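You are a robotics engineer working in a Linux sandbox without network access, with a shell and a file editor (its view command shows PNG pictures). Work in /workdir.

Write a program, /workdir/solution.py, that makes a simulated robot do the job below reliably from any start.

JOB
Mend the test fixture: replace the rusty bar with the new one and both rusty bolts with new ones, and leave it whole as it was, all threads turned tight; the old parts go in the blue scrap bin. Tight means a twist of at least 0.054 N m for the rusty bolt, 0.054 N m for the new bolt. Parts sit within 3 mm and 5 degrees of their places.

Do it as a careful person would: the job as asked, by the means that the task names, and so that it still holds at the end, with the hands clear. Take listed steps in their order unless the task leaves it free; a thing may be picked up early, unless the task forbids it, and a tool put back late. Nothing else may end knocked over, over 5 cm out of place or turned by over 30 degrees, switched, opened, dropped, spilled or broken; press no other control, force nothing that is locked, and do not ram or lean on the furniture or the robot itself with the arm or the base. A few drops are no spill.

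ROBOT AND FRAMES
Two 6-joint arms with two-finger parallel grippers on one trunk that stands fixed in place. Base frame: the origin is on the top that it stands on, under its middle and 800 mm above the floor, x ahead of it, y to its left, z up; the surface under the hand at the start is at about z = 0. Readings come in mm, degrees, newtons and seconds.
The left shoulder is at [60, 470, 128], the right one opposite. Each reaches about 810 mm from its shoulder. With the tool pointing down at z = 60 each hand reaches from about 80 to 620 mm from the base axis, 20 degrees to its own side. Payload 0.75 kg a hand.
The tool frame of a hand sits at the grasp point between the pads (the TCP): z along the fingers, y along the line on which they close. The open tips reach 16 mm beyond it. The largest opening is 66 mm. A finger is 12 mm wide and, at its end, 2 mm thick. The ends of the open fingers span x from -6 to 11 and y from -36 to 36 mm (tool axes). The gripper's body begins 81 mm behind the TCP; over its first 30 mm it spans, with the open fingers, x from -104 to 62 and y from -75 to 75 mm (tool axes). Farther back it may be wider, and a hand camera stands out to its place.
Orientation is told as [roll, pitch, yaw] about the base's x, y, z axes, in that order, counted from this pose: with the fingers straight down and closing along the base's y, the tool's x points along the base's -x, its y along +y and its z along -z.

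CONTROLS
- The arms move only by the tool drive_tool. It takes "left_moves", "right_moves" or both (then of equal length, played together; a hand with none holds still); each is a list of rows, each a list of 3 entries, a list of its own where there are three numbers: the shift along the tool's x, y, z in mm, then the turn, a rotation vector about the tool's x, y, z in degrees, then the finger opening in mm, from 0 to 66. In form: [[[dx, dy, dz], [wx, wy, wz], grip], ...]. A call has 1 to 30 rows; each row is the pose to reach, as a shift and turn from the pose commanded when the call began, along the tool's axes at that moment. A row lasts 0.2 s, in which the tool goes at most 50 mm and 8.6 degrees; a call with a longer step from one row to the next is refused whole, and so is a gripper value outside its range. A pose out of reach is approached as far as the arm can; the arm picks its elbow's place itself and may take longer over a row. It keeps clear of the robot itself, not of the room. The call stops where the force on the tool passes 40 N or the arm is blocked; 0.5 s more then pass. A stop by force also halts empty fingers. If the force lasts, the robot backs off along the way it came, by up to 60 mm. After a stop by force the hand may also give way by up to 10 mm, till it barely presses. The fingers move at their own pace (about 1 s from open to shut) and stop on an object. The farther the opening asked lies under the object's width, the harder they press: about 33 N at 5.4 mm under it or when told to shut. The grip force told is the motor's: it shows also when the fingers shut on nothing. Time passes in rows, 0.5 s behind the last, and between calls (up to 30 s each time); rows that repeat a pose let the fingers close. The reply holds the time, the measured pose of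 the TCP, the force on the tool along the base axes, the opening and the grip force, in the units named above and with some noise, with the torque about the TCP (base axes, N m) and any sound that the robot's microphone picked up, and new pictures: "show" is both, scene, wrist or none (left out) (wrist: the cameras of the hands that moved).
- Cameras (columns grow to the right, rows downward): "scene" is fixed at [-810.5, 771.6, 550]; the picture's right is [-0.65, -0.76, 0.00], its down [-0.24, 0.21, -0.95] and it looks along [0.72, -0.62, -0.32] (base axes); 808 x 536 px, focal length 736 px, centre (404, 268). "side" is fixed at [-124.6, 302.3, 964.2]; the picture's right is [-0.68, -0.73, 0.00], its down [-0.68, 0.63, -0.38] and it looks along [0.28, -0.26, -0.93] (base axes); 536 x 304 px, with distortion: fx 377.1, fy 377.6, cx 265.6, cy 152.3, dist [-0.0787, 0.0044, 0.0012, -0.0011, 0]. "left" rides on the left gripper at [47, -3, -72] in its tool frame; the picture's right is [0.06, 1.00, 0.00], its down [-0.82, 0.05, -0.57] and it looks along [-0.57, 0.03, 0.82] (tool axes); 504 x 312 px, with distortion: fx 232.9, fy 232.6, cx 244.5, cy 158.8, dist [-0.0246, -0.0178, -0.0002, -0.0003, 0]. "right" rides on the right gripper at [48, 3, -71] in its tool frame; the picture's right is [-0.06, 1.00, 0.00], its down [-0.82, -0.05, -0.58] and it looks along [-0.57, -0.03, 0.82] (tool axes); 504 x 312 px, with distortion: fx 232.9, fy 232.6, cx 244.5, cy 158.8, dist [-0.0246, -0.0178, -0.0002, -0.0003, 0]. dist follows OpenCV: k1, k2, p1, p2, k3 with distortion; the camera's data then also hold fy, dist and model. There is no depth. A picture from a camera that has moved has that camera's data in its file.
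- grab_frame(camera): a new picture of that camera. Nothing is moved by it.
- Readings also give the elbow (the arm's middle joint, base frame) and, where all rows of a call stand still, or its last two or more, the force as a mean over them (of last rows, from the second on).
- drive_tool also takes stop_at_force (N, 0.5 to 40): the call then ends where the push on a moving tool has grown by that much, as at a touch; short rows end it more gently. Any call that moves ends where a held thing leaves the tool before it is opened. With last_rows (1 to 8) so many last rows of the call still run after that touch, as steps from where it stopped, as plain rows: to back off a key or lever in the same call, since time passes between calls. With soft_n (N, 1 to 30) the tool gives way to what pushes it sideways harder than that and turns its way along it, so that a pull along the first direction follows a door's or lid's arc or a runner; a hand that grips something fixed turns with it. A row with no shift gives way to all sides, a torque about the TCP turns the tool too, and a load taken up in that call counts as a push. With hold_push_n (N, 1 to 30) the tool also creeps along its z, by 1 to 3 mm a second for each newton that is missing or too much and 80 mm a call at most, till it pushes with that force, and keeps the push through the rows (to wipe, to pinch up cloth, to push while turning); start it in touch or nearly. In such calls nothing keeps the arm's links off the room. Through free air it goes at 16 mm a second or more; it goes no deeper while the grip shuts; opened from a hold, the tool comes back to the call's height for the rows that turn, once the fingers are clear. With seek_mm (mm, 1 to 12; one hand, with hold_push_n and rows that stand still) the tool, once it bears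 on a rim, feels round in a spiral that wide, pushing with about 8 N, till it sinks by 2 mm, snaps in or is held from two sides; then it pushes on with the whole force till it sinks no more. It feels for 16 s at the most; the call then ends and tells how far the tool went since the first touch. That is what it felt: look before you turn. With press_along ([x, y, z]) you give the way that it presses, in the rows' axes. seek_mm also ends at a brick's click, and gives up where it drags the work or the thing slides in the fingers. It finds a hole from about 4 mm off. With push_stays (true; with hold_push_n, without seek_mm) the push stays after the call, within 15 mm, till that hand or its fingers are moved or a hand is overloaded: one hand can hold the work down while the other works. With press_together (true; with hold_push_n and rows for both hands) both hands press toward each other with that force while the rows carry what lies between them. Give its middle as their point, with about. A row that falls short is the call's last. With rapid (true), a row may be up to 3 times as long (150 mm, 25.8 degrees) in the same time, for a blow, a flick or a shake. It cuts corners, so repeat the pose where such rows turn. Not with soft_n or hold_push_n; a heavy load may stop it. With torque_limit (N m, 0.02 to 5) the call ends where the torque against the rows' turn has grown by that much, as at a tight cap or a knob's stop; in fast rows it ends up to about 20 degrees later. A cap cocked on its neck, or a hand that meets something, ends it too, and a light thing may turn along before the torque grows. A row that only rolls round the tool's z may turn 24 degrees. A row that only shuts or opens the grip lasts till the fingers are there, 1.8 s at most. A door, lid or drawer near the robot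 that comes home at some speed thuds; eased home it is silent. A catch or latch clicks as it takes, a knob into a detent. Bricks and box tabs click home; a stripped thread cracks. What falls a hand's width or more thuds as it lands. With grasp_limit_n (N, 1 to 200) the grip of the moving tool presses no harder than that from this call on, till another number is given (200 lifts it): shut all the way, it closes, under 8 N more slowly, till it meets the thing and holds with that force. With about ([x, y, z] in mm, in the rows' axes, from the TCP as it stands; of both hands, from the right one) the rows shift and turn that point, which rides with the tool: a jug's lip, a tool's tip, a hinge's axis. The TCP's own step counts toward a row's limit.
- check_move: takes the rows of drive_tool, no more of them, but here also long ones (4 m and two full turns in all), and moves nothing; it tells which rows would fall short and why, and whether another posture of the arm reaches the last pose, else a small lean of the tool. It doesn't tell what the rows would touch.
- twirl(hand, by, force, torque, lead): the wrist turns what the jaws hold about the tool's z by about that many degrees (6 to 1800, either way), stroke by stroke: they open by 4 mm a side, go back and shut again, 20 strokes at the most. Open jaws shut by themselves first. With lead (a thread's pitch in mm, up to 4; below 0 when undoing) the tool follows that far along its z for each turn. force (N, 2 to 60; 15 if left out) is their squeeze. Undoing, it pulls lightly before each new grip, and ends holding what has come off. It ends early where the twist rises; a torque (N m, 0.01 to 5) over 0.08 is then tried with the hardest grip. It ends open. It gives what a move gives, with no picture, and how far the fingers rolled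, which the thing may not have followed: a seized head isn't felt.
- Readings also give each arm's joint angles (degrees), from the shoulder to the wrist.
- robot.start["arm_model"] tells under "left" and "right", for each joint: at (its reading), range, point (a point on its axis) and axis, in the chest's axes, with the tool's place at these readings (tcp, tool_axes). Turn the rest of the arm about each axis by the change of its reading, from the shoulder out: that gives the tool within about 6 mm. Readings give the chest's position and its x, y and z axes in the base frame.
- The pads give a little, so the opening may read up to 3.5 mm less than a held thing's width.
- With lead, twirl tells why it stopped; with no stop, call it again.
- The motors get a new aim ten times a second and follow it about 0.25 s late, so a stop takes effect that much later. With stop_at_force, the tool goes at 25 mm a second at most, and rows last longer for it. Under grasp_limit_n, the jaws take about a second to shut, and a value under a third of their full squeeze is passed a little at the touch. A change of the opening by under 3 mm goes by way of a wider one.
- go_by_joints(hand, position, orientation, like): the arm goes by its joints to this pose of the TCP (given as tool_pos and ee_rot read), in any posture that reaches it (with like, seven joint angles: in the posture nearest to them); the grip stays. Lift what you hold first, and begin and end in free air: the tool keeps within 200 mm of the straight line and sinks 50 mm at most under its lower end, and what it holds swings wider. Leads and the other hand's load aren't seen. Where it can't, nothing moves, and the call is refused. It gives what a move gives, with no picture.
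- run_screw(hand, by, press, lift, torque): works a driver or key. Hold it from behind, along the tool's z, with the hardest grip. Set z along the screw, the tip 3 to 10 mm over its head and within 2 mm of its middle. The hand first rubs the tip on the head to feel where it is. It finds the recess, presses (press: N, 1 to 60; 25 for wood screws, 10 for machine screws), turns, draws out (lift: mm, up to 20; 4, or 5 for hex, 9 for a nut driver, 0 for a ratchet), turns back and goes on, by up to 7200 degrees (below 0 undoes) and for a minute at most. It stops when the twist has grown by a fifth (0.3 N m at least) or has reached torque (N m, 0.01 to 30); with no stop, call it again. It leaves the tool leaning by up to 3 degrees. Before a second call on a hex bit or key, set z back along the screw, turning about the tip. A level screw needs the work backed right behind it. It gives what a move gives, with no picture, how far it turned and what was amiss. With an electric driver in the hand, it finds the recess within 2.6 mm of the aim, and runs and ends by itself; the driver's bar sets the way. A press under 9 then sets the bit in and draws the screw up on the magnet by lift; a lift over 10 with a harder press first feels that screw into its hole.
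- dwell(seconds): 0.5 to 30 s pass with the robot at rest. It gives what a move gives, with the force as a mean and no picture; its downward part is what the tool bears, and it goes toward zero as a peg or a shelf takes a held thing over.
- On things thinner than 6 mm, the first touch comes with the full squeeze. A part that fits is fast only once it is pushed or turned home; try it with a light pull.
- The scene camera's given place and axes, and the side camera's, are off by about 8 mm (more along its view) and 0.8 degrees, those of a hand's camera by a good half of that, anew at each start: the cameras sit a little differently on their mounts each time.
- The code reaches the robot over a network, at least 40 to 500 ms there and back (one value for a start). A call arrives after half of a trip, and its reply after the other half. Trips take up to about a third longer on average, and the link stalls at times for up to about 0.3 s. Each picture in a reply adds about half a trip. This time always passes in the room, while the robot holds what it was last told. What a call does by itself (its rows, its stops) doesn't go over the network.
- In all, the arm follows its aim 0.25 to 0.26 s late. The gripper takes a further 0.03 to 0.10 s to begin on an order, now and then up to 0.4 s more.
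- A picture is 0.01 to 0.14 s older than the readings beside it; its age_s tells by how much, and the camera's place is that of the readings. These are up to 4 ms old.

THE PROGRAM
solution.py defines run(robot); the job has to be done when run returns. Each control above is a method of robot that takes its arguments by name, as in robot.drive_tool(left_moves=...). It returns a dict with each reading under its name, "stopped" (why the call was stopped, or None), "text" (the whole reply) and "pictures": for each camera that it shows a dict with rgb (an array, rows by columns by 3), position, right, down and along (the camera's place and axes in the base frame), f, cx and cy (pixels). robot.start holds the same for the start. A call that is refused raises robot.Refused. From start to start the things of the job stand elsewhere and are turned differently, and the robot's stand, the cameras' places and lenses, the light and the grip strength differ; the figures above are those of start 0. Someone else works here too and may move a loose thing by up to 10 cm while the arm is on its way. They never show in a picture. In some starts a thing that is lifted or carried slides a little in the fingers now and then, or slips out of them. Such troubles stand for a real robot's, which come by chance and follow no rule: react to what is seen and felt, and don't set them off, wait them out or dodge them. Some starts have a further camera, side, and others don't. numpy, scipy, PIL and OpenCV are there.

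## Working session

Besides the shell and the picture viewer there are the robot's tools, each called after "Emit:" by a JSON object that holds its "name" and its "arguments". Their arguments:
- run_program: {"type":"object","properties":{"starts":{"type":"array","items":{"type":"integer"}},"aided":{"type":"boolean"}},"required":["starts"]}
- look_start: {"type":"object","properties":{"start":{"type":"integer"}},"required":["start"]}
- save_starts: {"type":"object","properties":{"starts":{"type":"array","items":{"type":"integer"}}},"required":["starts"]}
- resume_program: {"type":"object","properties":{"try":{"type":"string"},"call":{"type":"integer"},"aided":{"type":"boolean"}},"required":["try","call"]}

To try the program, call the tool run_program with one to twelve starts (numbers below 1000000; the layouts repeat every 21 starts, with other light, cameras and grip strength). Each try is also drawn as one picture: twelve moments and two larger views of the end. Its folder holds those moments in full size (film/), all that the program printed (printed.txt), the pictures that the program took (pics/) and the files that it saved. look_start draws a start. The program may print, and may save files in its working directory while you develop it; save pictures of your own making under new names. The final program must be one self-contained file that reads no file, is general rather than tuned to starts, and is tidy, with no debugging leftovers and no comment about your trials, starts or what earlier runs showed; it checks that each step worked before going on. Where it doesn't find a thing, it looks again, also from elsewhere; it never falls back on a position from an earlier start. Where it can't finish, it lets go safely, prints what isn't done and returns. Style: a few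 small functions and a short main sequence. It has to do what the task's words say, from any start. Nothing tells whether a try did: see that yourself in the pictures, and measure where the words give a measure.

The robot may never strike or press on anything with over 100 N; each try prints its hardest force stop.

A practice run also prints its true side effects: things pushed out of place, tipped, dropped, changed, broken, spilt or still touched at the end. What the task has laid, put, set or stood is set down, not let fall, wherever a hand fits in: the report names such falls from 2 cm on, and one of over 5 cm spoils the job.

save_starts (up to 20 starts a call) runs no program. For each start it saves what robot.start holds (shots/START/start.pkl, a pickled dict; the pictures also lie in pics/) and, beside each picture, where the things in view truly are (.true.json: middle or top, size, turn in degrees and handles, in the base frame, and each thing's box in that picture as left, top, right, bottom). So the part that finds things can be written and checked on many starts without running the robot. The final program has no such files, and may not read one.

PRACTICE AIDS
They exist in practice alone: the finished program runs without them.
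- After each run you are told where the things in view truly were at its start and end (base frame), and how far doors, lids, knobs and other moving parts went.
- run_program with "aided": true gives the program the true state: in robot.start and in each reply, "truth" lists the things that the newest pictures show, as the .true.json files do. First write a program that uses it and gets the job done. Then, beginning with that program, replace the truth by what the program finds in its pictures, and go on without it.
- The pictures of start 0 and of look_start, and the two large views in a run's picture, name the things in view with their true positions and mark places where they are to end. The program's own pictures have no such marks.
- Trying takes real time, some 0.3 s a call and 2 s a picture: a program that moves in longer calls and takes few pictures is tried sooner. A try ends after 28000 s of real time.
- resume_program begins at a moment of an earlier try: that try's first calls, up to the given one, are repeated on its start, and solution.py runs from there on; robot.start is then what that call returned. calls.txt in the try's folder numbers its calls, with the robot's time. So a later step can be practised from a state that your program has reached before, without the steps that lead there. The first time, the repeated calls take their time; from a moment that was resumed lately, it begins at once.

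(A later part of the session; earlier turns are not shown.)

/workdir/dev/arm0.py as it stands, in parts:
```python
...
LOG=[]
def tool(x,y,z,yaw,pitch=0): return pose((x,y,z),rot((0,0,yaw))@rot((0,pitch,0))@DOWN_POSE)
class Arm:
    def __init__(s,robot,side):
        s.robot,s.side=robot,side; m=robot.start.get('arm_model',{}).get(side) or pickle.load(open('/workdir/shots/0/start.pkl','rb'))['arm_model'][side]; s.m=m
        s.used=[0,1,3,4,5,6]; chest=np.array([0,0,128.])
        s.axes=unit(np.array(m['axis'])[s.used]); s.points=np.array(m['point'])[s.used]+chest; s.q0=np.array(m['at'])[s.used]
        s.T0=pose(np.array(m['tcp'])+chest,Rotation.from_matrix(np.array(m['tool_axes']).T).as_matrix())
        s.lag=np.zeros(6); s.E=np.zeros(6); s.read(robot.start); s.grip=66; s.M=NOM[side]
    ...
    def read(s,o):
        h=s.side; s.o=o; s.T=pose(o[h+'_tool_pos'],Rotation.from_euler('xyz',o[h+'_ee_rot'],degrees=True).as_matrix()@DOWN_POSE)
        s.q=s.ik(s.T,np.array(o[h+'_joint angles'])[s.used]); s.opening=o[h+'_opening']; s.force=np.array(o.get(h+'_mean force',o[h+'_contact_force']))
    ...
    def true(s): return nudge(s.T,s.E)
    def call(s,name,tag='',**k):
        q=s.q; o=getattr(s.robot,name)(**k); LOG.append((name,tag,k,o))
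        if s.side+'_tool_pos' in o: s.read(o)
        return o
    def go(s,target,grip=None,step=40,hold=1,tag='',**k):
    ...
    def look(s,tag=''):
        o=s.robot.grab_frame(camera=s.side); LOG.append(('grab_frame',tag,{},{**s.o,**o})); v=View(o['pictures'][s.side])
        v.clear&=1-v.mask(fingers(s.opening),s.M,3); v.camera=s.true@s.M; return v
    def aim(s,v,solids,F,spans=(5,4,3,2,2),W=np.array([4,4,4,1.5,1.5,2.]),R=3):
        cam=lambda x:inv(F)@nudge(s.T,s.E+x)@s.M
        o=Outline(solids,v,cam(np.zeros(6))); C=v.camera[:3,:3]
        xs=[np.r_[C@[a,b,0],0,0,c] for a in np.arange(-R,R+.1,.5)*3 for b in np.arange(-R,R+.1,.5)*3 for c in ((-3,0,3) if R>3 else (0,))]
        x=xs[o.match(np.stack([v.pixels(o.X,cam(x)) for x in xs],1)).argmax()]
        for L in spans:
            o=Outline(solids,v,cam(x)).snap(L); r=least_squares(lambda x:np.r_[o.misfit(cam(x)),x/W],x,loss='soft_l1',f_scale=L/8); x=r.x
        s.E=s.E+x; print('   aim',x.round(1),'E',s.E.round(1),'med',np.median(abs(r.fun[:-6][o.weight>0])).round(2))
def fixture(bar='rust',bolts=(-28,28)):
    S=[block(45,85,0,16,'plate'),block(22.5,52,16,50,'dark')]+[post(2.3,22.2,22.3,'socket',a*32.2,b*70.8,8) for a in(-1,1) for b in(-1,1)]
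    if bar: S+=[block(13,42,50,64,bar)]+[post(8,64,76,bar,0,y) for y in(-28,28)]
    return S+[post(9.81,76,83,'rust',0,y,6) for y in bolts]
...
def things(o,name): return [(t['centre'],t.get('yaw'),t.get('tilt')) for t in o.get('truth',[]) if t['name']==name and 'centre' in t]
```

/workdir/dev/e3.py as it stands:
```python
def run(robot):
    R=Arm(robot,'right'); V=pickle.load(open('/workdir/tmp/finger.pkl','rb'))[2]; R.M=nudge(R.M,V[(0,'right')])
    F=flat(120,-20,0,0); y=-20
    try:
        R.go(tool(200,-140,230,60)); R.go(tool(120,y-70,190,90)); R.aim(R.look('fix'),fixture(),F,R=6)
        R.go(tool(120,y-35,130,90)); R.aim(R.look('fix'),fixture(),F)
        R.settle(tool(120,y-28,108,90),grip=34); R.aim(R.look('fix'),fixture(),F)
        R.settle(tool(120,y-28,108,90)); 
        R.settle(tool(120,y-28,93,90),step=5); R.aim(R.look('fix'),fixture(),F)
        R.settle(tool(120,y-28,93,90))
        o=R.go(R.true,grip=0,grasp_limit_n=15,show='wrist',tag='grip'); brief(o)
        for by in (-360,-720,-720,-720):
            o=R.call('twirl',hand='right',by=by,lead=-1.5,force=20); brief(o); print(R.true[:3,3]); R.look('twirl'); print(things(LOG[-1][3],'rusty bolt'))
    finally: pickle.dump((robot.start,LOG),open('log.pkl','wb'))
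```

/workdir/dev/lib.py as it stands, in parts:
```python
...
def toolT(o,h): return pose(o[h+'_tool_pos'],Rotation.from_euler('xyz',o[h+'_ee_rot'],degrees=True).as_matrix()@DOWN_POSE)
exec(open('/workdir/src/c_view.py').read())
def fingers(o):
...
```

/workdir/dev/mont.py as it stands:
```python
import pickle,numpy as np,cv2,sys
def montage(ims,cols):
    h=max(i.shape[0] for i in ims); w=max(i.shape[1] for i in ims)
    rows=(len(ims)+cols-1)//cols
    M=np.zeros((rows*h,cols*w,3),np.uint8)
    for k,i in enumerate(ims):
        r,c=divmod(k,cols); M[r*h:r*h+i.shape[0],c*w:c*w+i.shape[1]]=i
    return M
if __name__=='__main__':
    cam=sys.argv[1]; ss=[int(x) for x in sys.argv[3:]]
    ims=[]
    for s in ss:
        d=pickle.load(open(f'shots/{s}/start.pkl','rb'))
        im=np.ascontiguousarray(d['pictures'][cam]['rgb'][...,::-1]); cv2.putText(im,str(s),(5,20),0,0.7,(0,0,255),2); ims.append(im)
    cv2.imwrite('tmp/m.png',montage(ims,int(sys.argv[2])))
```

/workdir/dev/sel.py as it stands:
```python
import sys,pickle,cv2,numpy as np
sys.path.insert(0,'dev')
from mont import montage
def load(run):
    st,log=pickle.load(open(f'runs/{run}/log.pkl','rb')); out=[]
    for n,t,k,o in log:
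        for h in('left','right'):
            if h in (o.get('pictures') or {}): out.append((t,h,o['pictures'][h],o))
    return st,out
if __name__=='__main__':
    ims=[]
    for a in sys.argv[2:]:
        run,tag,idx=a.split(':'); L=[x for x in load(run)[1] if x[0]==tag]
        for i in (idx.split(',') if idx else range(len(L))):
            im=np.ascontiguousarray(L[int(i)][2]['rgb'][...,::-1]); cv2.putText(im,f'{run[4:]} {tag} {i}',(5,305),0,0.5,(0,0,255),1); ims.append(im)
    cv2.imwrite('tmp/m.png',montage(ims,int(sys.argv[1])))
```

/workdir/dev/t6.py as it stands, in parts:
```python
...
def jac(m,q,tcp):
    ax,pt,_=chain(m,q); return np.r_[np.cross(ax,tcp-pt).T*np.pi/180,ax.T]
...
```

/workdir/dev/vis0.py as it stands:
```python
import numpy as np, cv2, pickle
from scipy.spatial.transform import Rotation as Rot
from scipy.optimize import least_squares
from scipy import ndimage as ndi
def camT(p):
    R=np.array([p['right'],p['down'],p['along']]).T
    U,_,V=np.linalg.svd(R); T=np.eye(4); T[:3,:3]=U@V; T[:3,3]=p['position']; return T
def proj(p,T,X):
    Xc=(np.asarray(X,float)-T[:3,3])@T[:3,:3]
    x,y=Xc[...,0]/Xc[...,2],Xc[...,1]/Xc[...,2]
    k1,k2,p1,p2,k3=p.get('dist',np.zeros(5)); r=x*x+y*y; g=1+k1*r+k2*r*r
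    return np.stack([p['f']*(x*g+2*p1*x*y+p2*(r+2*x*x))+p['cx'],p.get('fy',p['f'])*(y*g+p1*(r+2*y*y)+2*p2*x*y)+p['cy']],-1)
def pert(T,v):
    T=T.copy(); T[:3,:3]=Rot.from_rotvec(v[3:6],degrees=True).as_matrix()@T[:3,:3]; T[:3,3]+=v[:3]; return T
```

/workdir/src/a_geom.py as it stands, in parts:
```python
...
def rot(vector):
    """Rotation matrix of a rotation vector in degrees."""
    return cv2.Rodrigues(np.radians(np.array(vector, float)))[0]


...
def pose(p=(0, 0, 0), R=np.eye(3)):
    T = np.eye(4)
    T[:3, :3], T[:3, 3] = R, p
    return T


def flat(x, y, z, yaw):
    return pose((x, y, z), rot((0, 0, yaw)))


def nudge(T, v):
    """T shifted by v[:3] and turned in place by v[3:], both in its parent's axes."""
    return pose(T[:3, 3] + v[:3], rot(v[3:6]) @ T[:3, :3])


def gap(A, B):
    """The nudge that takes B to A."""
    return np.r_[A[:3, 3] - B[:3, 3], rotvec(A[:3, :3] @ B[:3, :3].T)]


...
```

Emit:
{"name": "run_program", "arguments": {"starts": [0], "aided": true}}

```text
start 0: the program ran to its end; ended at 284 s after 34 calls; force stops 0; side effects: none; picture: runs/006_start0/film.png
truly, at the start (base frame, mm): new bar middle [176.0, 276.0, 13.0], turned -154.0 degrees; new bolt middle [202.0, 59.0, 20.0], turned 3.0 degrees; new bolt middle [45.0, 290.0, 20.0], turned 25.0 degrees; rusty bar middle [120.0, -20.0, 63.0], turned -90.0 degrees; rusty bolt middle [120.0, 8.0, 63.0], turned -90.0 degrees; rusty bolt middle [120.0, -48.0, 63.0], turned -90.0 degrees; blue scrap bin top [55.0, -216.0, 3.0], turned -123.0 degrees; fixture leaflet middle [364.0, 201.0, 133.0], turned -86.0 degrees; test fixture middle [120.0, -20.0, 27.0], turned -90.0 degrees; vise release button middle [515.0, -23.0, 48.0], slid to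 -0.0 (shut 0.0, open 6.0); parts bin middle [432.0, -161.0, 38.0], turned -92.0 degrees; vise jaw middle [564.0, 46.0, 33.0], slid to 61.6 (shut 0.0, open 97.0); test block middle [563.0, 91.0, 43.0], turned -90.0 degrees; vise handle middle [564.0, -136.0, 47.0], turned to 0.0 degrees (shut 0.0, open 360.0); blue scrap bin middle [55.0, -216.0, 38.0], turned -123.0 degrees; spares board middle [37.0, 173.0, 12.0], turned -88.0 degrees
truly, at the end (base frame, mm): new bar middle [176.0, 276.0, 13.0], turned -154.0 degrees; new bolt middle [202.0, 59.0, 20.0], turned 3.0 degrees; new bolt middle [45.0, 290.0, 20.0], turned 25.0 degrees; rusty bar middle [120.0, -20.0, 63.0], turned -89.0 degrees; rusty bolt middle [120.0, 8.0, 63.0], turned -90.0 degrees; rusty bolt middle [120.0, -48.0, 65.0], turned 54.0 degrees; blue scrap bin top [55.0, -216.0, 3.0], turned -123.0 degrees; test fixture middle [120.0, -20.0, 27.0], turned -90.0 degrees; blue scrap bin middle [55.0, -216.0, 38.0], turned -123.0 degrees; fixture leaflet middle [364.0, 201.0, 133.0], turned -86.0 degrees; spares board middle [37.0, 173.0, 12.0], turned -88.0 degrees; parts bin middle [432.0, -161.0, 38.0], turned -92.0 degrees; test block middle [563.0, 91.0, 43.0], turned -90.0 degrees; vise jaw middle [564.0, 46.0, 33.0], slid to 61.6 (shut 0.0, open 97.0)
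truly, parts that move: vise release button slides from 0 (shut) to 6 (open) mm: -0 at the start, -0 to -0 on the way, -0 at the end; vise jaw slides from 0 (shut) to 97 (open) mm: 61.6 at the start, 61.6 to 61.6 on the way, 61.6 at the end; vise handle turns from 0 (shut) to 360 (open) degrees: 0 at the start, 0 to 0 on the way, 0 at the end
-0.6 -0.   0.1  0.2] F [ 1.4  9.  -0.3] open 33.9 
  24.5  d [-0.4 -0.1  0.6] err [ 0.1 -1.3 -0.6 -0.3  0.1 -0.3] F [ 0.8  2.2 -1.9] open 33.9 
  25.6  d [-0.1  1.3  0.6] err [ 0.8  0.4  0.5  0.2 -0.1 -0.1] F [ 0.5  2.9 -2.6] open 33.9 
  26.6  d [-0.8 -0.4 -0.5] err [ 0.2  0.1  0.5 -0.  -0.   0.2] F [-1.3 -7.6 -1.5] open 33.9 
  28.4 grip d [0. 0. 0.] err [-0.2  1.3  0.1  0.   0.1 -0.1] F [-0.4 -4.7 -0. ] open 18.5 
    ['t: 28.4', 'right_tool_pos: [118.5, -49.1, 92.3]', 'right_ee_rot: [1.3, -0.2, 86.7]', 'right_contact_force: [-0.7, -5.3, 0.4]', 'right_mean force: [-0.41, -4.68, -0.05]', 'right_torque: [0.18, -0.07, 0.0]', 'right_opening: 18.5', 'right_grasp_force: 16.0', "right joints allow a turn about the tool's z of: [180.0, -170.0]"]
    ['t: 99.0', 'right_tool_pos: [115.7, -45.3, 78.6]', 'right_ee_rot: [-0.5, -0.2, -102.5]', 'right_contact_force: [1.2, 1.2, -0.8]', 'right_mean force: [0.23, 0.92, 0.68]', 'right_torque: [-0.09, 0.07, -0.01]', 'right_opening: 66.0', 'right_grasp_force: 0.1', 'fingers rolled: -190.0', 'strokes: 4']
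[117.22 -42.82  79.92]
[([120.0, 8.0, 63.0], -90.0, 0), ([120.0, -48.0, 63.0], 71.0, 0)]
    ['t: 134.6', 'right_tool_pos: [115.3, -43.3, 86.8]', 'right_ee_rot: [1.1, -0.6, -177.8]', 'right_contact_force: [-0.2, -2.0, -0.4]', 'right_torque: [0.21, -0.08, -0.02]', 'right_opening: 66.0', 'right_grasp_force: 0.0', 'stopped: the force on the tool changed by as much as was asked; the commanded pose is now the measured one', 'fingers rolled: 0.0', 'strokes: 0']
[116.82 -40.82  88.12]
[([120.0, 8.0, 63.0], -90.0, 0), ([120.0, -48.0, 63.0], 70.0, 0)]
    ['t: 231.0', 'right_tool_pos: [121.8, -45.4, 81.2]', 'right_ee_rot: [0.9, -1.2, -124.7]', 'right_contact_force: [2.0, -2.5, 3.3]', 'right_mean force: [1.5, -2.9, 2.6]', 'right_torque: [0.24, -0.1, -0.01]', 'right_opening: 14.9', 'right_grasp_force: 32.8', 'fingers rolled: -161.0', 'strokes: 5', 'stopped: the arm has no room for the strokes']
[123.32 -42.92  82.52]
[([120.0, 8.0, 63.0], -90.0, 0), ([120.0, -48.0, 64.0], -43.0, 0)]
    ['t: 284.0', 'right_tool_pos: [120.1, -49.0, 81.1]', 'right_ee_rot: [1.9, -0.4, -154.9]', 'right_contact_force: [-0.4, 0.6, 0.8]', 'right_mean force: [0.59, 0.31, 0.26]', 'right_torque: [-0.03, 0.08, -0.03]', 'right_opening: 25.3', 'right_grasp_force: 0.1', 'fingers rolled: -59.0', 'strokes: 4', 'stopped: it turns too hard, or the strokes slip, at about 0.38 N m']
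[121.62 -46.52  82.42]
[([120.0, 8.0, 63.0], -90.0, 0), ([120.0, -48.0, 65.0], 54.0, 0)]
```

```bash
cd /workdir; head -24 runs/006_start0/printed.txt; python3 dev/sel.py 3 006_start0:fix:2,3 006_start0:grip: 006_start0:twirl:0,2,3
```

```text
   2.6  d [ -89.1 -135.6    5.2] err [-0.6 -1.4 -1.5 -0.1 -0.  -0.3] F [2.6 7.8 3.7] open 66.3 
   4.5  d [-79.4  51.4 -38.5] err [-1.6  0.6  0.1  0.1 -0.4  0.1] F [-1.1 -6.9 -1.7] open 66.3 
   aim [ 2.7  1.2  1.   0.  -1.2  3. ] E [ 2.7  1.2  1.   0.  -1.2  3. ] med 0.24
   6.4  d [ -1.1  33.2 -61.1] err [ 1.3 -0.6  0.8 -0.3 -0.   0.4] F [-0.7 -7.4 -1.1] open 66.3 
   aim [-0.7  1.2  0.3 -0.3 -0.1  0.1] E [ 2.   2.4  1.4 -0.3 -1.3  3.1] med 0.27
   7.7  d [ -0.6   6.4 -23.2] err [ 1.5  1.5  1.3  0.5 -0.1 -0.4] F [1.2 1.  4. ] open 33.9 
   8.7  d [-1.5 -1.5 -1.3] err [ 0.7  0.  -0.6 -0.1  0.1 -0.2] F [-0.1  0.7  1.9] open 33.9 
   9.8  d [-0.7 -0.   0.6] err [ 0.4 -1.2 -0.7 -0.5  0.1  0.1] F [ 0.5  3.7 -0.8] open 33.9 
  10.8  d [-0.4  1.2  0.7] err [-0.2 -1.  -0.4 -0.4  0.1  0.1] F [ 0.9  6.  -0.2] open 33.9 
  12.0  d [0.2 1.  0.4] err [-0.7  0.7 -0.8  0.1 -0.1  0.1] F [1.5 8.1 1. ] open 33.9 
   aim [-0.3  0.1  0.2  0.   0.   0.1] E [ 1.7  2.6  1.5 -0.3 -1.3  3.3] med 0.29
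  13.3  d [ 1.  -0.9  0.7] err [-1.1 -0.  -0.2 -0.1  0.  -0. ] F [-0.6 -0.1 -4. ] open 33.9 
  14.4  d [1.1 0.  0.2] err [-0.9 -0.3 -0.7 -0.  -0.1 -0. ] F [ 0.   8.5 -0.3] open 33.9 
  15.4  d [0.9 0.3 0.7] err [ 0.  -0.   0.2 -0.   0.1  0.1] F [-0.5 -5.1 -1.9] open 33.9 
  17.0  d [ -0.    0.  -15.2] err [ 1.  -0.5  0.3 -0.  -0.1  0.1] F [0.5 1.  2.5] open 33.9 
  18.0  d [-1.   0.5 -0.3] err [ 0.5 -0.1 -1.  -0.   0.1 -0. ] F [-0.7 -5.5 -1.6] open 33.9 
  19.1  d [-0.5  0.1  1. ] err [ 0.   0.2 -0.7 -0.  -0.1 -0. ] F [-0.1 -0.2 -4.7] open 33.9 
  20.1  d [-0.  -0.2  0.7] err [-0.5  0.5 -0.3 -0.  -0.1 -0. ] F [ 0.4 -0.4 -4.1] open 33.9 
  21.1  d [ 0.5 -0.5  0.3] err [-0.5 -0.4 -1.3 -0.1 -0.1 -0. ] F [ 0.9  9.6 -1.3] open 33.9 
   aim [-0.2 -0.1 -0.2  0.   0.   0.1] E [ 1.5  2.5  1.3 -0.2 -1.2  3.4] med 0.31
  22.5  d [0.7 0.5 1.5] err [-0.6  0.5  0.9 -0.   0.1  0.2] F [ 1.2  4.4 -1.4] open 33.9 
  23.5  d [ 0.6 -0.5 -0.9] err [ 0.4  0.1 -0.6 -0.   0.1  0.2] F [ 1.4  9.  -0.3] open 33.9 
  24.5  d [-0.4 -0.1  0.6] err [ 0.1 -1.3 -0.6 -0.3  0.1 -0.3] F [ 0.8  2.2 -1.9] open 33.9 
  25.6  d [-0.1  1.3  0.6] err [ 0.8  0.4  0.5  0.2 -0.1 -0.1] F [ 0.5  2.9 -2.6] open 33.9 
```

View /workdir/tmp/m.png

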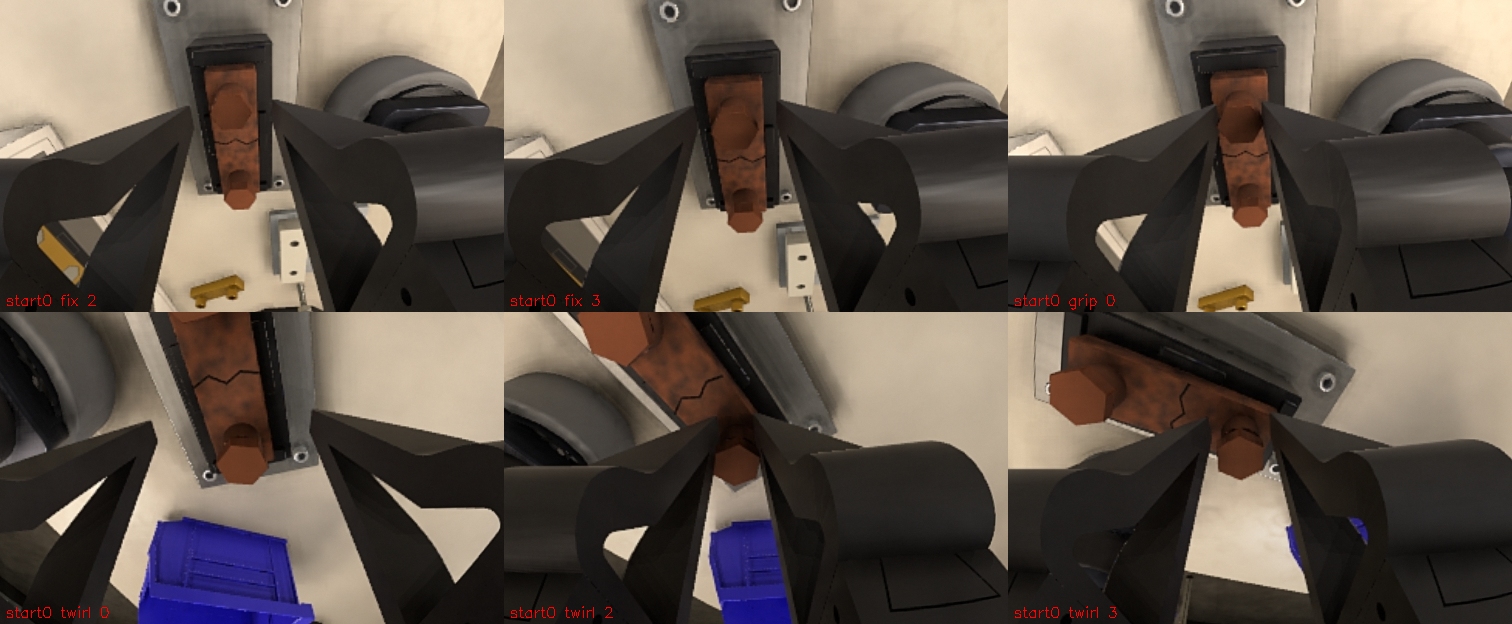

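```bash
cd /workdir; cat > dev/mk.py <<'E'
import pickle,sys
g,N,V=pickle.load(open('/workdir/tmp/finger.pkl','rb'))
s=''.join(open('/workdir/'+f).read()+'\n' for f in ['src/a_geom.py','src/c_view.py','dev/arm0.py',sys.argv[1]])
n=int(sys.argv[2]); m=pickle.load(open(f'/workdir/shots/{n}/start.pkl','rb'))['arm_model']
s=s.replace("MOUNT_R",f"np.array({V[(n,'right')].round(2).tolist()})").replace("MOUNT_L",f"np.array({V[(n,'left')].round(2).tolist()})").replace("pickle.load(open('/workdir/shots/0/start.pkl','rb'))['arm_model'][side]",repr(m)+'[side]')
open('/workdir/solution.py','w').write(s)
E
cat >> dev/arm0.py <<'E'
def roll(A,by,grip,pre=None,rate=22.5,tag='',dz=0,**k):
    n=int(np.ceil(abs(by)/rate)); rows=[[[0,0,0],[0,0,0],grip]]*(1 if pre is None else pre)+[[[0,0,dz*i/n],[0,0,by*i/n],grip] for i in range(1,n+1)]
    A.grip=grip; o=A.call('drive_tool',tag,**{A.side+'_moves':rows},**k); h=A.side
    print(f"{o['t']:6.1f}",tag,'roll',by,A.true[:3,3].round(1),'yaw',o[h+'_ee_rot'][2],'F',A.force.round(1),'Tz',o[h+'_torque'][2],'open',A.opening,o[h+'_grasp_force'],o['stopped'] or '',[l for l in o['text'].split('\n') if 'sound' in l or 'hear' in l])
    return o
E
cat > dev/e4.py <<'E'
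def run(robot):
    R=Arm(robot,'right'); R.M=nudge(R.M,MOUNT_R)
    F=flat(120,-20,0,0); y=-20
    try:
        R.go(tool(200,-140,230,60)); R.go(tool(120,y-70,190,90)); R.aim(R.look('fix'),fixture(),F,R=6)
        R.go(tool(120,y-35,130,90)); R.aim(R.look('fix'),fixture(),F)
        R.go(tool(120,y-28,108,90),grip=32); R.aim(R.look('fix'),fixture(),F)
        R.go(tool(120,y-28,92,90),step=5); R.go(tool(120,y-28,92,90))
        for i in range(14):
            roll(R,180,30,tag='back')
            v=R.look('back'); print(things(LOG[-1][3],'rusty bolt'))
            if i%3==2: R.go(tool(120,y-28,92+min(.75*i,8),-90))
            roll(R,-180,0,tag='undo',grasp_limit_n=15,dz=-.75*(i<11))
            if i%3==0: R.look('held')
        T=R.true
        for dz in (5,10,20,35,45): R.go(nudge(T,np.r_[0,0,dz,0,0,0]),step=5,show='wrist',tag='lift'); print(things(R.o,'rusty bolt'))
    finally: pickle.dump((robot.start,LOG),open('log.pkl','wb'))
E
python3 dev/mk.py dev/e4.py 0
```

```text
(no output)
```

Emit:
{"name": "run_program", "arguments": {"starts": [0], "aided": true}}

```text
start 0: the program ran to its end; ended at 109 s after 65 calls; force stops 0; side effects: bolt rusty is still touched; picture: runs/007_start0/film.png
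truly, at the start (base frame, mm): new bar middle [176.0, 276.0, 13.0], turned -154.0 degrees; new bolt middle [202.0, 59.0, 20.0], turned 3.0 degrees; new bolt middle [45.0, 290.0, 20.0], turned 25.0 degrees; rusty bar middle [120.0, -20.0, 63.0], turned -90.0 degrees; rusty bolt middle [120.0, 8.0, 63.0], turned -90.0 degrees; rusty bolt middle [120.0, -48.0, 63.0], turned -90.0 degrees; blue scrap bin top [55.0, -216.0, 3.0], turned -123.0 degrees; fixture leaflet middle [364.0, 201.0, 133.0], turned -86.0 degrees; test fixture middle [120.0, -20.0, 27.0], turned -90.0 degrees; vise release button middle [515.0, -23.0, 48.0], slid to -0.0 (shut 0.0, open 6.0); parts bin middle [432.0, -161.0, 38.0], turned -92.0 degrees; vise jaw middle [564.0, 46.0, 33.0], slid to 61.6 (shut 0.0, open 97.0); test block middle [563.0, 91.0, 43.0], turned -90.0 degrees; vise handle middle [564.0, -136.0, 47.0], turned to 0.0 degrees (shut 0.0, open 360.0); blue scrap bin middle [55.0, -216.0, 38.0], turned -123.0 degrees; spares board middle [37.0, 173.0, 12.0], turned -88.0 degrees
truly, at the end (base frame, mm): new bar middle [176.0, 276.0, 13.0], turned -154.0 degrees; new bolt middle [202.0, 59.0, 20.0], turned 3.0 degrees; new bolt middle [45.0, 290.0, 20.0], turned 25.0 degrees; rusty bar middle [120.0, -20.0, 63.0], turned -90.0 degrees; rusty bolt middle [120.0, 7.0, 63.0], turned -90.0 degrees; rusty bolt middle [121.0, -49.0, 115.0], turned -121.0 degrees; blue scrap bin top [55.0, -216.0, 3.0], turned -123.0 degrees; test fixture middle [120.0, -21.0, 27.0], turned -90.0 degrees; blue scrap bin middle [55.0, -216.0, 38.0], turned -123.0 degrees; fixture leaflet middle [364.0, 201.0, 133.0], turned -86.0 degrees; spares board middle [37.0, 173.0, 12.0], turned -88.0 degrees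; parts bin middle [432.0, -161.0, 38.0], turned -92.0 degrees; vise release button middle [515.0, -23.0, 48.0], slid to -0.0 (shut 0.0, open 6.0); test block middle [563.0, 91.0, 43.0], turned -90.0 degrees; vise jaw middle [564.0, 46.0, 33.0], slid to 61.6 (shut 0.0, open 97.0)
truly, parts that move: vise release button slides from 0 (shut) to 6 (open) mm: -0 at the start, -0 to -0 on the way, -0 at the end; vise jaw slides from 0 (shut) to 97 (open) mm: 61.6 at the start, 61.6 to 61.6 on the way, 61.6 at the end; vise handle turns from 0 (shut) to 360 (open) degrees: 0 at the start, 0 to 0 on the way, 0 at the end
0.8] Tz 0.02 open 30.1 0.1  []
[([120.0, 6.0, 63.0], -90.0, 0), ([120.0, -50.0, 68.0], -122.0, 0)]
  66.1  d [ 0.4 -2.2 -2.1] err [-1.1  0.1 -0.7  0.2  0.2 -0.4] F [ 1.6  9.8 -0.6] open 30.1 
  69.5 undo roll -180 [119.8 -50.1  98.2] yaw 85.9 F [ 1.   3.  -0.2] Tz -0.02 open 16.3 12.9  []
  72.2 back roll 180 [119.2 -49.8  98.5] yaw -93.2 F [ 0.   0.1 -1.8] Tz 0.03 open 29.9 0.0  []
[([120.0, 6.0, 63.0], -90.0, 0), ([120.0, -50.0, 69.0], 58.0, 0)]
  75.6 undo roll -180 [120.  -48.5  99.5] yaw 85.8 F [2.  5.3 0.6] Tz 0.01 open 16.1 12.7  []
  78.4 back roll 180 [119.3 -49.   99.5] yaw -93.2 F [ 1.1  6.6 -0.9] Tz -0.04 open 30.4 0.1  []
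[([120.0, 6.0, 63.0], -90.0, 0), ([120.0, -50.0, 70.0], -122.0, 0)]
  81.8 undo roll -180 [119.7 -49.   99.9] yaw 86.2 F [0.7 3.2 0.3] Tz 0.02 open 16.2 12.9  []
  84.5 back roll 180 [118.9 -50.1 100.5] yaw -93.2 F [0.3 2.8 0. ] Tz -0.01 open 30.3 0.0  []
[([120.0, 6.0, 63.0], -90.0, 0), ([119.0, -50.0, 70.0], 58.0, 0)]
  85.7  d [ 1.1  2.1 -0.5] err [ 0.3  3.3  1.9  0.4 -0.2 -0.6] F [-0.3 -7.5 -0.6] open 30.3 
  88.9 undo roll -180 [120.1 -48.5 101.4] yaw 85.8 F [ -2.1 -13.1   1. ] Tz -0.02 open 16.4 12.8  []
  91.6 back roll 180 [120.6 -43.9 102.3] yaw -93.4 F [-1.7 -5.  -0.5] Tz -0.07 open 30.1 0.1  []
[([120.0, 7.0, 63.0], -90.0, 0), ([120.0, -48.0, 70.0], -121.0, 0)]
  95.0 undo roll -180 [120.4 -47.9 100.9] yaw 85.8 F [-1.  -9.8  4.4] Tz -0.01 open 16.2 13.3  []
  97.8 back roll 180 [120.6 -44.2 101.1] yaw -93.3 F [-0.4 -3.2  0. ] Tz -0.02 open 30.2 0.0  []
[([120.0, 7.0, 63.0], -90.0, 0), ([120.0, -48.0, 70.0], 59.0, 0)]
 101.4 undo roll -180 [120.5 -47.8 101. ] yaw 85.8 F [-1.4 -9.7  2.6] Tz 0.01 open 16.1 12.9  []
 102.5 lift d [0. 0. 5.] err [-0.1  0.  -3.5  0.1 -0.1  0.5] F [ 0.8 -0.1 -3.4] open 16.3 
[([120.0, 7.0, 63.0], -90.0, 0), ([120.0, -48.0, 72.0], -121.0, 0)]
 104.0 lift d [0.1 0.  8.5] err [-0.7  1.2 -0.6  0.3  0.1  0.2] F [-0.1 -1.9 -5. ] open 16.3 
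[([120.0, 7.0, 63.0], -90.0, 0), ([120.0, -47.0, 80.0], -121.0, 1)]
 105.4 lift d [ 0.7 -1.2 10.6] err [-0.1  1.2  0.9  0.2 -0.  -0.2] F [ 0.   0.2 -5.2] open 16.3 
[([120.0, 7.0, 63.0], -90.0, 0), ([120.0, -47.0, 91.0], -121.0, 1)]
 106.9 lift d [ 0.1 -1.2 14.1] err [-0.6 -0.6 -0.6 -0.1  0.   0. ] F [ 1.  -0.5 -5.1] open 16.3 
[([120.0, 7.0, 63.0], -90.0, 0), ([120.0, -49.0, 105.0], -121.0, 1)]
 108.6 lift d [ 0.6  0.6 10.6] err [-0.5 -0.1  0.  -0.1  0.   0.1] F [-0.2  1.4 -3.9] open 16.3 
[([120.0, 7.0, 63.0], -90.0, 0), ([121.0, -49.0, 115.0], -121.0, 1)]
```

```bash
cd /workdir; head -36 runs/007_start0/printed.txt | cut -c1-150; python3 dev/sel.py 3 007_start0:back:0,10 007_start0:held:3 007_start0:lift:1,3,4
```

```text
   2.6  d [ -89.1 -135.6    5.2] err [-0.6 -1.4 -1.5 -0.1 -0.  -0.3] F [2.6 7.8 3.7] open 66.3 
   4.5  d [-79.4  51.4 -38.5] err [-1.1  0.5  0.5  0.2 -0.4  0.3] F [-1.  -6.6 -1.2] open 66.3 
   aim [ 3.1  1.4  0.8 -0.1 -1.1  3. ] E [ 3.1  1.4  0.8 -0.1 -1.1  3. ] med 0.25
   6.4  d [ -2.   33.1 -61.3] err [ 1.7 -0.3  0.8 -0.4 -0.1 -0.1] F [-0.5 -6.7 -0.7] open 66.3 
   aim [-1.2  1.   0.9 -0.2 -0.1  0.1] E [ 1.9  2.4  1.6 -0.3 -1.2  3.1] med 0.31
   7.8  d [ -0.5   6.3 -23.6] err [ 1.3  1.8  1.1  0.3 -0.1 -0.1] F [1.1 0.1 3.7] open 31.9 
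   aim [-0.2 -0.  -0.1  0.   0.   0.1] E [ 1.6  2.4  1.5 -0.3 -1.2  3.2] med 0.32
   9.7  d [ -1.   -1.8 -17. ] err [-0.4  0.1  0.8  0.3  0.2  0.2] F [0.6 1.2 4.5] open 31.9 
  10.8  d [ 0.4 -0.1 -0.8] err [-0.5  0.1  0.   0.2  0.2  0.3] F [-0.8 -5.  -0.4] open 31.9 
  13.4 back roll 180 [119.6 -47.3  92.8] yaw -93.0 F [-0.2 -4.8  0.2] Tz 0.0 open 29.8 0.0  []
[([120.0, 8.0, 63.0], -90.0, 0), ([120.0, -48.0, 63.0], -90.0, 0)]
  16.8 undo roll -180 [120.  -47.6  93.1] yaw 86.5 F [ 0.4 -2.6  4.9] Tz 0.03 open 16.1 15.0  []
  19.6 back roll 180 [120.  -47.   93.3] yaw -92.8 F [-1.2 -4.7  0.4] Tz 0.0 open 29.8 0.1  []
[([120.0, 8.0, 63.0], -90.0, 0), ([120.0, -48.0, 63.0], 58.0, 0)]
  23.1 undo roll -180 [120.2 -47.8  93.8] yaw 86.0 F [-0.1 -4.3  2.6] Tz -0.05 open 16.2 12.8  []
  25.9 back roll 180 [119.7 -46.8  93.8] yaw -92.9 F [-0.2 -4.4 -0.8] Tz 0.01 open 30.6 0.1  []
[([120.0, 8.0, 63.0], -90.0, 0), ([120.0, -48.0, 64.0], -122.0, 0)]
  27.1  d [ 0.3 -1.2 -0.3] err [-1.1 -1.4 -1.6  0.3  0.2 -0.1] F [ 1.5 10.  -0.9] open 30.6 
  30.6 undo roll -180 [120.  -46.7  93.3] yaw 85.6 F [ 1.7 10.7 -4.9] Tz -0.02 open 16.2 14.8  []
  33.2 back roll 180 [119.1 -49.9  93.4] yaw -93.0 F [ 0.9  6.9 -1.6] Tz 0.01 open 30.0 0.0  []
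[([120.0, 7.0, 63.0], -90.0, 0), ([120.0, -49.0, 65.0], 59.0, 0)]
  36.6 undo roll -180 [120.2 -48.3  94.1] yaw 85.7 F [ 0.5  8.1 -0.3] Tz 0.02 open 16.7 12.6  []
  39.4 back roll 180 [119.2 -50.1  94.4] yaw -93.3 F [ 1.   8.4 -0.8] Tz 0.02 open 30.3 0.1  []
[([120.0, 6.0, 63.0], -90.0, 0), ([120.0, -50.0, 65.0], -121.0, 0)]
  42.9 undo roll -180 [120.  -48.2  95.4] yaw 86.0 F [ 1.2  6.5 -1.1] Tz 0.0 open 16.3 13.2  []
  45.5 back roll 180 [119.3 -50.   95.6] yaw -93.2 F [ 0.   4.3 -0.9] Tz 0.01 open 30.1 0.1  []
[([120.0, 6.0, 63.0], -90.0, 0), ([120.0, -50.0, 66.0], 59.0, 0)]
  46.7  d [0.7 2.  0.1] err [ 0.2  2.4  3.2  0.6 -0.5 -0.6] F [ 0.  -7.2 -1.3] open 30.1 
  50.0 undo roll -180 [119.9 -49.   98.9] yaw 86.0 F [ -2.  -12.5   2.6] Tz -0.03 open 16.4 12.6  []
  52.6 back roll 180 [120.1 -45.2  99.5] yaw -93.2 F [-0.7 -4.5 -1. ] Tz -0.01 open 30.3 0.1  []
[([120.0, 6.0, 63.0], -90.0, 0), ([120.0, -50.0, 67.0], -121.0, 0)]
  56.0 undo roll -180 [119.7 -49.2  99. ] yaw 85.8 F [-0.9 -8.5  3.1] Tz -0.04 open 16.4 12.5  []
  58.8 back roll 180 [119.7 -46.1  99.5] yaw -93.0 F [-2.5 -5.4 -1.7] Tz 0.03 open 30.4 0.1  []
[([120.0, 6.0, 63.0], -90.0, 0), ([120.0, -50.0, 68.0], 58.0, 0)]
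  62.3 undo roll -180 [119.9 -48.8  99.7] yaw 85.8 F [-1.5 -9.7  3.2] Tz -0.02 open 16.1 12.6  []
  64.9 back roll 180 [119.6 -45.8 100.1] yaw -93.0 F [ 0.3 -2.3  0.8] Tz 0.02 open 30.1 0.1  []
```

View /workdir/tmp/m.png

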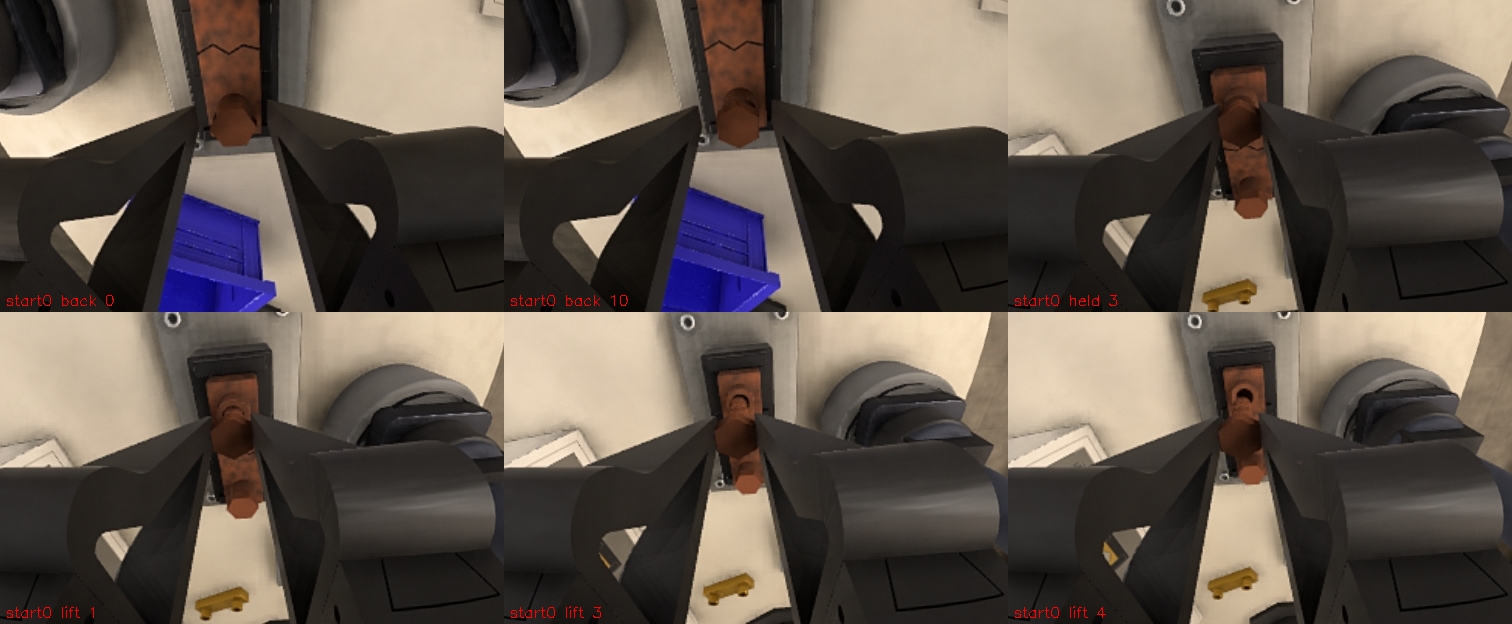

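```bash
cd /workdir; cat > dev/t7.py <<'E'
from lib import *
from t6 import chain,jac
for run,h in [('004_start0','right'),('007_start0','right')]+[(f'005_start{s}',h) for s in (2,6) for h in('right','left')]:
    st,log=pickle.load(open(f'runs/{run}/log.pkl','rb')); m=st['arm_model'][h]
    rec=[]; C=np.eye(4); prev=np.array(st[h+'_joint angles'])
    for n,t,k,o in log:
        if h+'_moves' not in k: continue
        r=k[h+'_moves'][-1]; C=C@pose(r[0],rot(r[1])); T=toolT(o,h); q=np.array(o[h+'_joint angles']); J=jac(m,q,T[:3,3])
        rec.append((C,T,J,np.array(o.get(h+'_mean force',o[h+'_contact_force'])),np.array(o[h+'_torque']),np.delete(q-prev,2),q)); prev=q
    T0=toolT(st,h)
    def lags(z): return np.array([np.linalg.solve(J,gap(nudge(T0,z[:6])@C,T)) for C,T,J,*_ in rec])
    def res(z):
        E=lags(z); return np.concatenate([ -np.linalg.pinv(J[:3].T*.0573)@(z[6:12]*e)-F for e,(C,T,J,F,*_) in zip(E,rec)]+[z[:6]*.1])
    r=least_squares(res,np.r_[np.zeros(6),np.ones(6)]); print(run,h,'init',r.x[:6],'K Nm/deg',r.x[6:],'rms',r.fun[:-6].reshape(-1,3).std(0),'rot0',st[h+'_ee_rot'])
    E=lags(r.x); DQ=np.array([x[5] for x in rec])
    print('    half',np.array([(np.median(E[DQ[:,j]>1,j])-np.median(E[DQ[:,j]<-1,j]))/2 for j in range(6)]),'mid',np.array([(np.median(E[DQ[:,j]>1,j])+np.median(E[DQ[:,j]<-1,j]))/2 for j in range(6)]))
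    if run[:3]=='004':
        for e,x in list(zip(E,rec))[17:63:2]: print(e,x[3],x[4],x[6][[1,3,5]])
E
python3 dev/t7.py 2>&1 | grep -v -i -e warn -e 'ret ='
```

```text
  return _methods._mean(a, axis=axis, dtype=dtype,
004_start0 right init [ 7.64 -5.43 14.59  2.82 -0.03 -0.32] K Nm/deg [   0.12    1.26    7.95    0.56    3.82 -123.6 ] rms [0.65 2.21 1.05] rot0 [-0.9, 0.5, 0.2]
    half [0.02 0.67 0.48 0.41 0.21 0.37] mid [-1.34 -2.2   0.43  0.83 -1.16 -1.14]
[-1.65 -2.62  0.76  1.82 -1.38 -2.33] [1.7 8.7 0. ] [-0.18 -0.02  0.05] [  6.2 104.6  50.5]
[-1.38 -1.38 -0.16  0.9  -0.93 -1.53] [-0.9 -7.3 -0.9] [ 0.17  0.08 -0.02] [11.5 93.  74.6]
[-1.68 -1.36 -0.05  0.9  -1.07 -1.82] [-1.5 -7.5 -2.5] [ 0.16  0.04 -0.04] [11.6 92.8 74.8]
[-1.63 -1.44  0.03  0.92 -1.06 -1.68] [-1.5 -5.2 -1.2] [ 0.16  0.04 -0.04] [11.7 92.7 74.8]
[-1.47 -1.47  0.14  0.93 -1.13 -1.52] [-1.  -4.8 -1.2] [ 0.13  0.04 -0.01] [11.7 92.6 74.8]
[-1.18 -1.54  0.26  0.92 -1.18 -1.23] [-0.3 -2.6 -0.3] [-0.06  0.08 -0.01] [11.7 92.6 74.8]
[-1.33 -1.67  0.37  0.91 -1.18 -1.37] [ 0.4 -1.9  1.2] [-0.08  0.02  0.02] [11.7 92.6 74.8]
[-1.25 -1.68  0.34  0.89 -1.14 -1.29] [-0.1 -1.8  0.1] [0.06 0.03 0.04] [11.8 92.6 74.8]
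[-1.35 -1.58  0.25  0.88 -1.16 -1.39] [-0.5 -3.2  0. ] [0.08 0.09 0.02] [11.8 92.6 74.8]
[-1.31 -1.52  0.04  0.9  -1.1  -1.35] [ 0.3 -7.7 -1.6] [ 0.16  0.04 -0.01] [12.1 92.2 74.9]
[-1.28 -1.36 -0.2   0.89 -1.02 -1.31] [-1.  -7.5 -2.2] [0.08 0.04 0.  ] [12.3 91.9 75.1]
[-1.31 -1.72  0.2   0.89 -1.07 -1.34] [ 0.  -2.  -1.3] [ 0.12  0.02 -0.01] [12.6 91.5 75.1]
[-1.36 -2.12  0.8   0.9  -1.35 -1.4 ] [0.9 4.8 0.3] [-0.04  0.04  0.03] [12.6 91.5 75.1]
[-1.4  -2.41  0.83  0.94 -1.4  -1.45] [1.  6.9 1.8] [-0.14  0.04  0.  ] [12.6 91.9 75.1]
[-1.46 -2.73  0.9   0.87 -1.46 -1.49] [0.4 7.6 0.8] [-0.13  0.06  0.01] [12.6 92.4 75. ]
[-1.47 -2.86  0.74  0.88 -1.26 -1.51] [ 1.   9.5 -0.5] [ 0.01  0.08 -0.03] [12.4 92.8 74.9]
[-1.48 -2.9   0.49  0.89 -0.98 -1.52] [ 0.5  6.6 -1.9] [0.18 0.01 0.02] [12.3 92.8 74.9]
[-1.49 -2.88  0.19  0.92 -0.99 -1.54] [ 0.3  2.5 -3.6] [0.19 0.   0.01] [12.2 92.8 75.3]
[-1.48 -2.91  0.06  0.85 -1.14 -1.51] [ 0.5  1.5 -4. ] [ 0.17 -0.01 -0.03] [12.1 92.7 75.8]
[-1.5  -2.83  0.17  0.95 -1.22 -1.55] [ 1.2  2.  -4. ] [ 0.15 -0.02 -0.06] [12.  92.6 75.8]
[-1.48 -2.66  0.42  0.93 -1.54 -1.53] [ 0.8  2.4 -1.3] [-0.18  0.07  0.02] [12.  92.6 75.8]
[-1.47 -2.42  0.52  0.89 -1.49 -1.5 ] [ 0.3  4.3 -0.3] [-0.19  0.06 -0.01] [12.  92.6 75.5]
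[-1.48 -2.36  0.84  0.96 -1.55 -1.54] [0.8 5.8 1. ] [-0.12  0.04 -0.03] [11.9 92.7 75.1]
007_start0 right init [ 5.3  -4.55  3.64  1.46  0.38 -0.49] K Nm/deg [ 0.61  1.69  5.79  1.22  3.13 19.08] rms [0.64 2.13 1.73] rot0 [-0.9, 0.5, 0.2]
    half [ nan 0.54 0.42  nan 0.09 0.42] mid [  nan -1.02  0.54   nan -1.14 -0.99]
005_start2 right init [ 5.41 -1.07  0.44  0.83 -0.79 -0.82] K Nm/deg [  0.04   0.82   3.33  -0.36  -0.41 516.94] rms [1.06 1.71 1.11] rot0 [-0.6, 0.5, 0.1]
    half [-0.04  0.51  0.52  0.23  0.32  0.19] mid [-1.01 -0.1  -0.24  0.08 -1.03 -0.19]
005_start2 left init [-2.33  0.93  3.4  -0.66 -0.1   0.01] K Nm/deg [  -0.3     1.53    3.15    0.11    3.25 -584.52] rms [0.57 2.27 1.57] rot0 [0.9, 0.6, -0.3]
    half [0.09 0.33 0.48 0.1  0.13 0.28] mid [-0.06 -0.27 -0.08  0.56 -0.   -0.07]
005_start6 right init [-1.31 -0.75 13.63  0.64 -3.22  0.16] K Nm/deg [   1.67    1.39    5.52    1.94    3.98 -317.3 ] rms [1.33 2.84 1.99] rot0 [0.0, 0.8, 0.2]
    half [0.31 0.84 0.27 0.26 0.02 0.09] mid [ 0.88 -2.24  0.6  -1.05 -1.14  0.89]
005_start6 left init [ 0.32  0.71  1.39  0.07 -0.6   0.14] K Nm/deg [ 0.71  1.72  3.82  0.25  0.52 99.18] rms [0.85 1.57 1.39] rot0 [0.3, 0.6, -0.1]
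    half [0.07 0.31 0.41 0.2  0.21 0.21] mid [-0.08 -0.18  0.01  0.06 -0.41  0.05]
```

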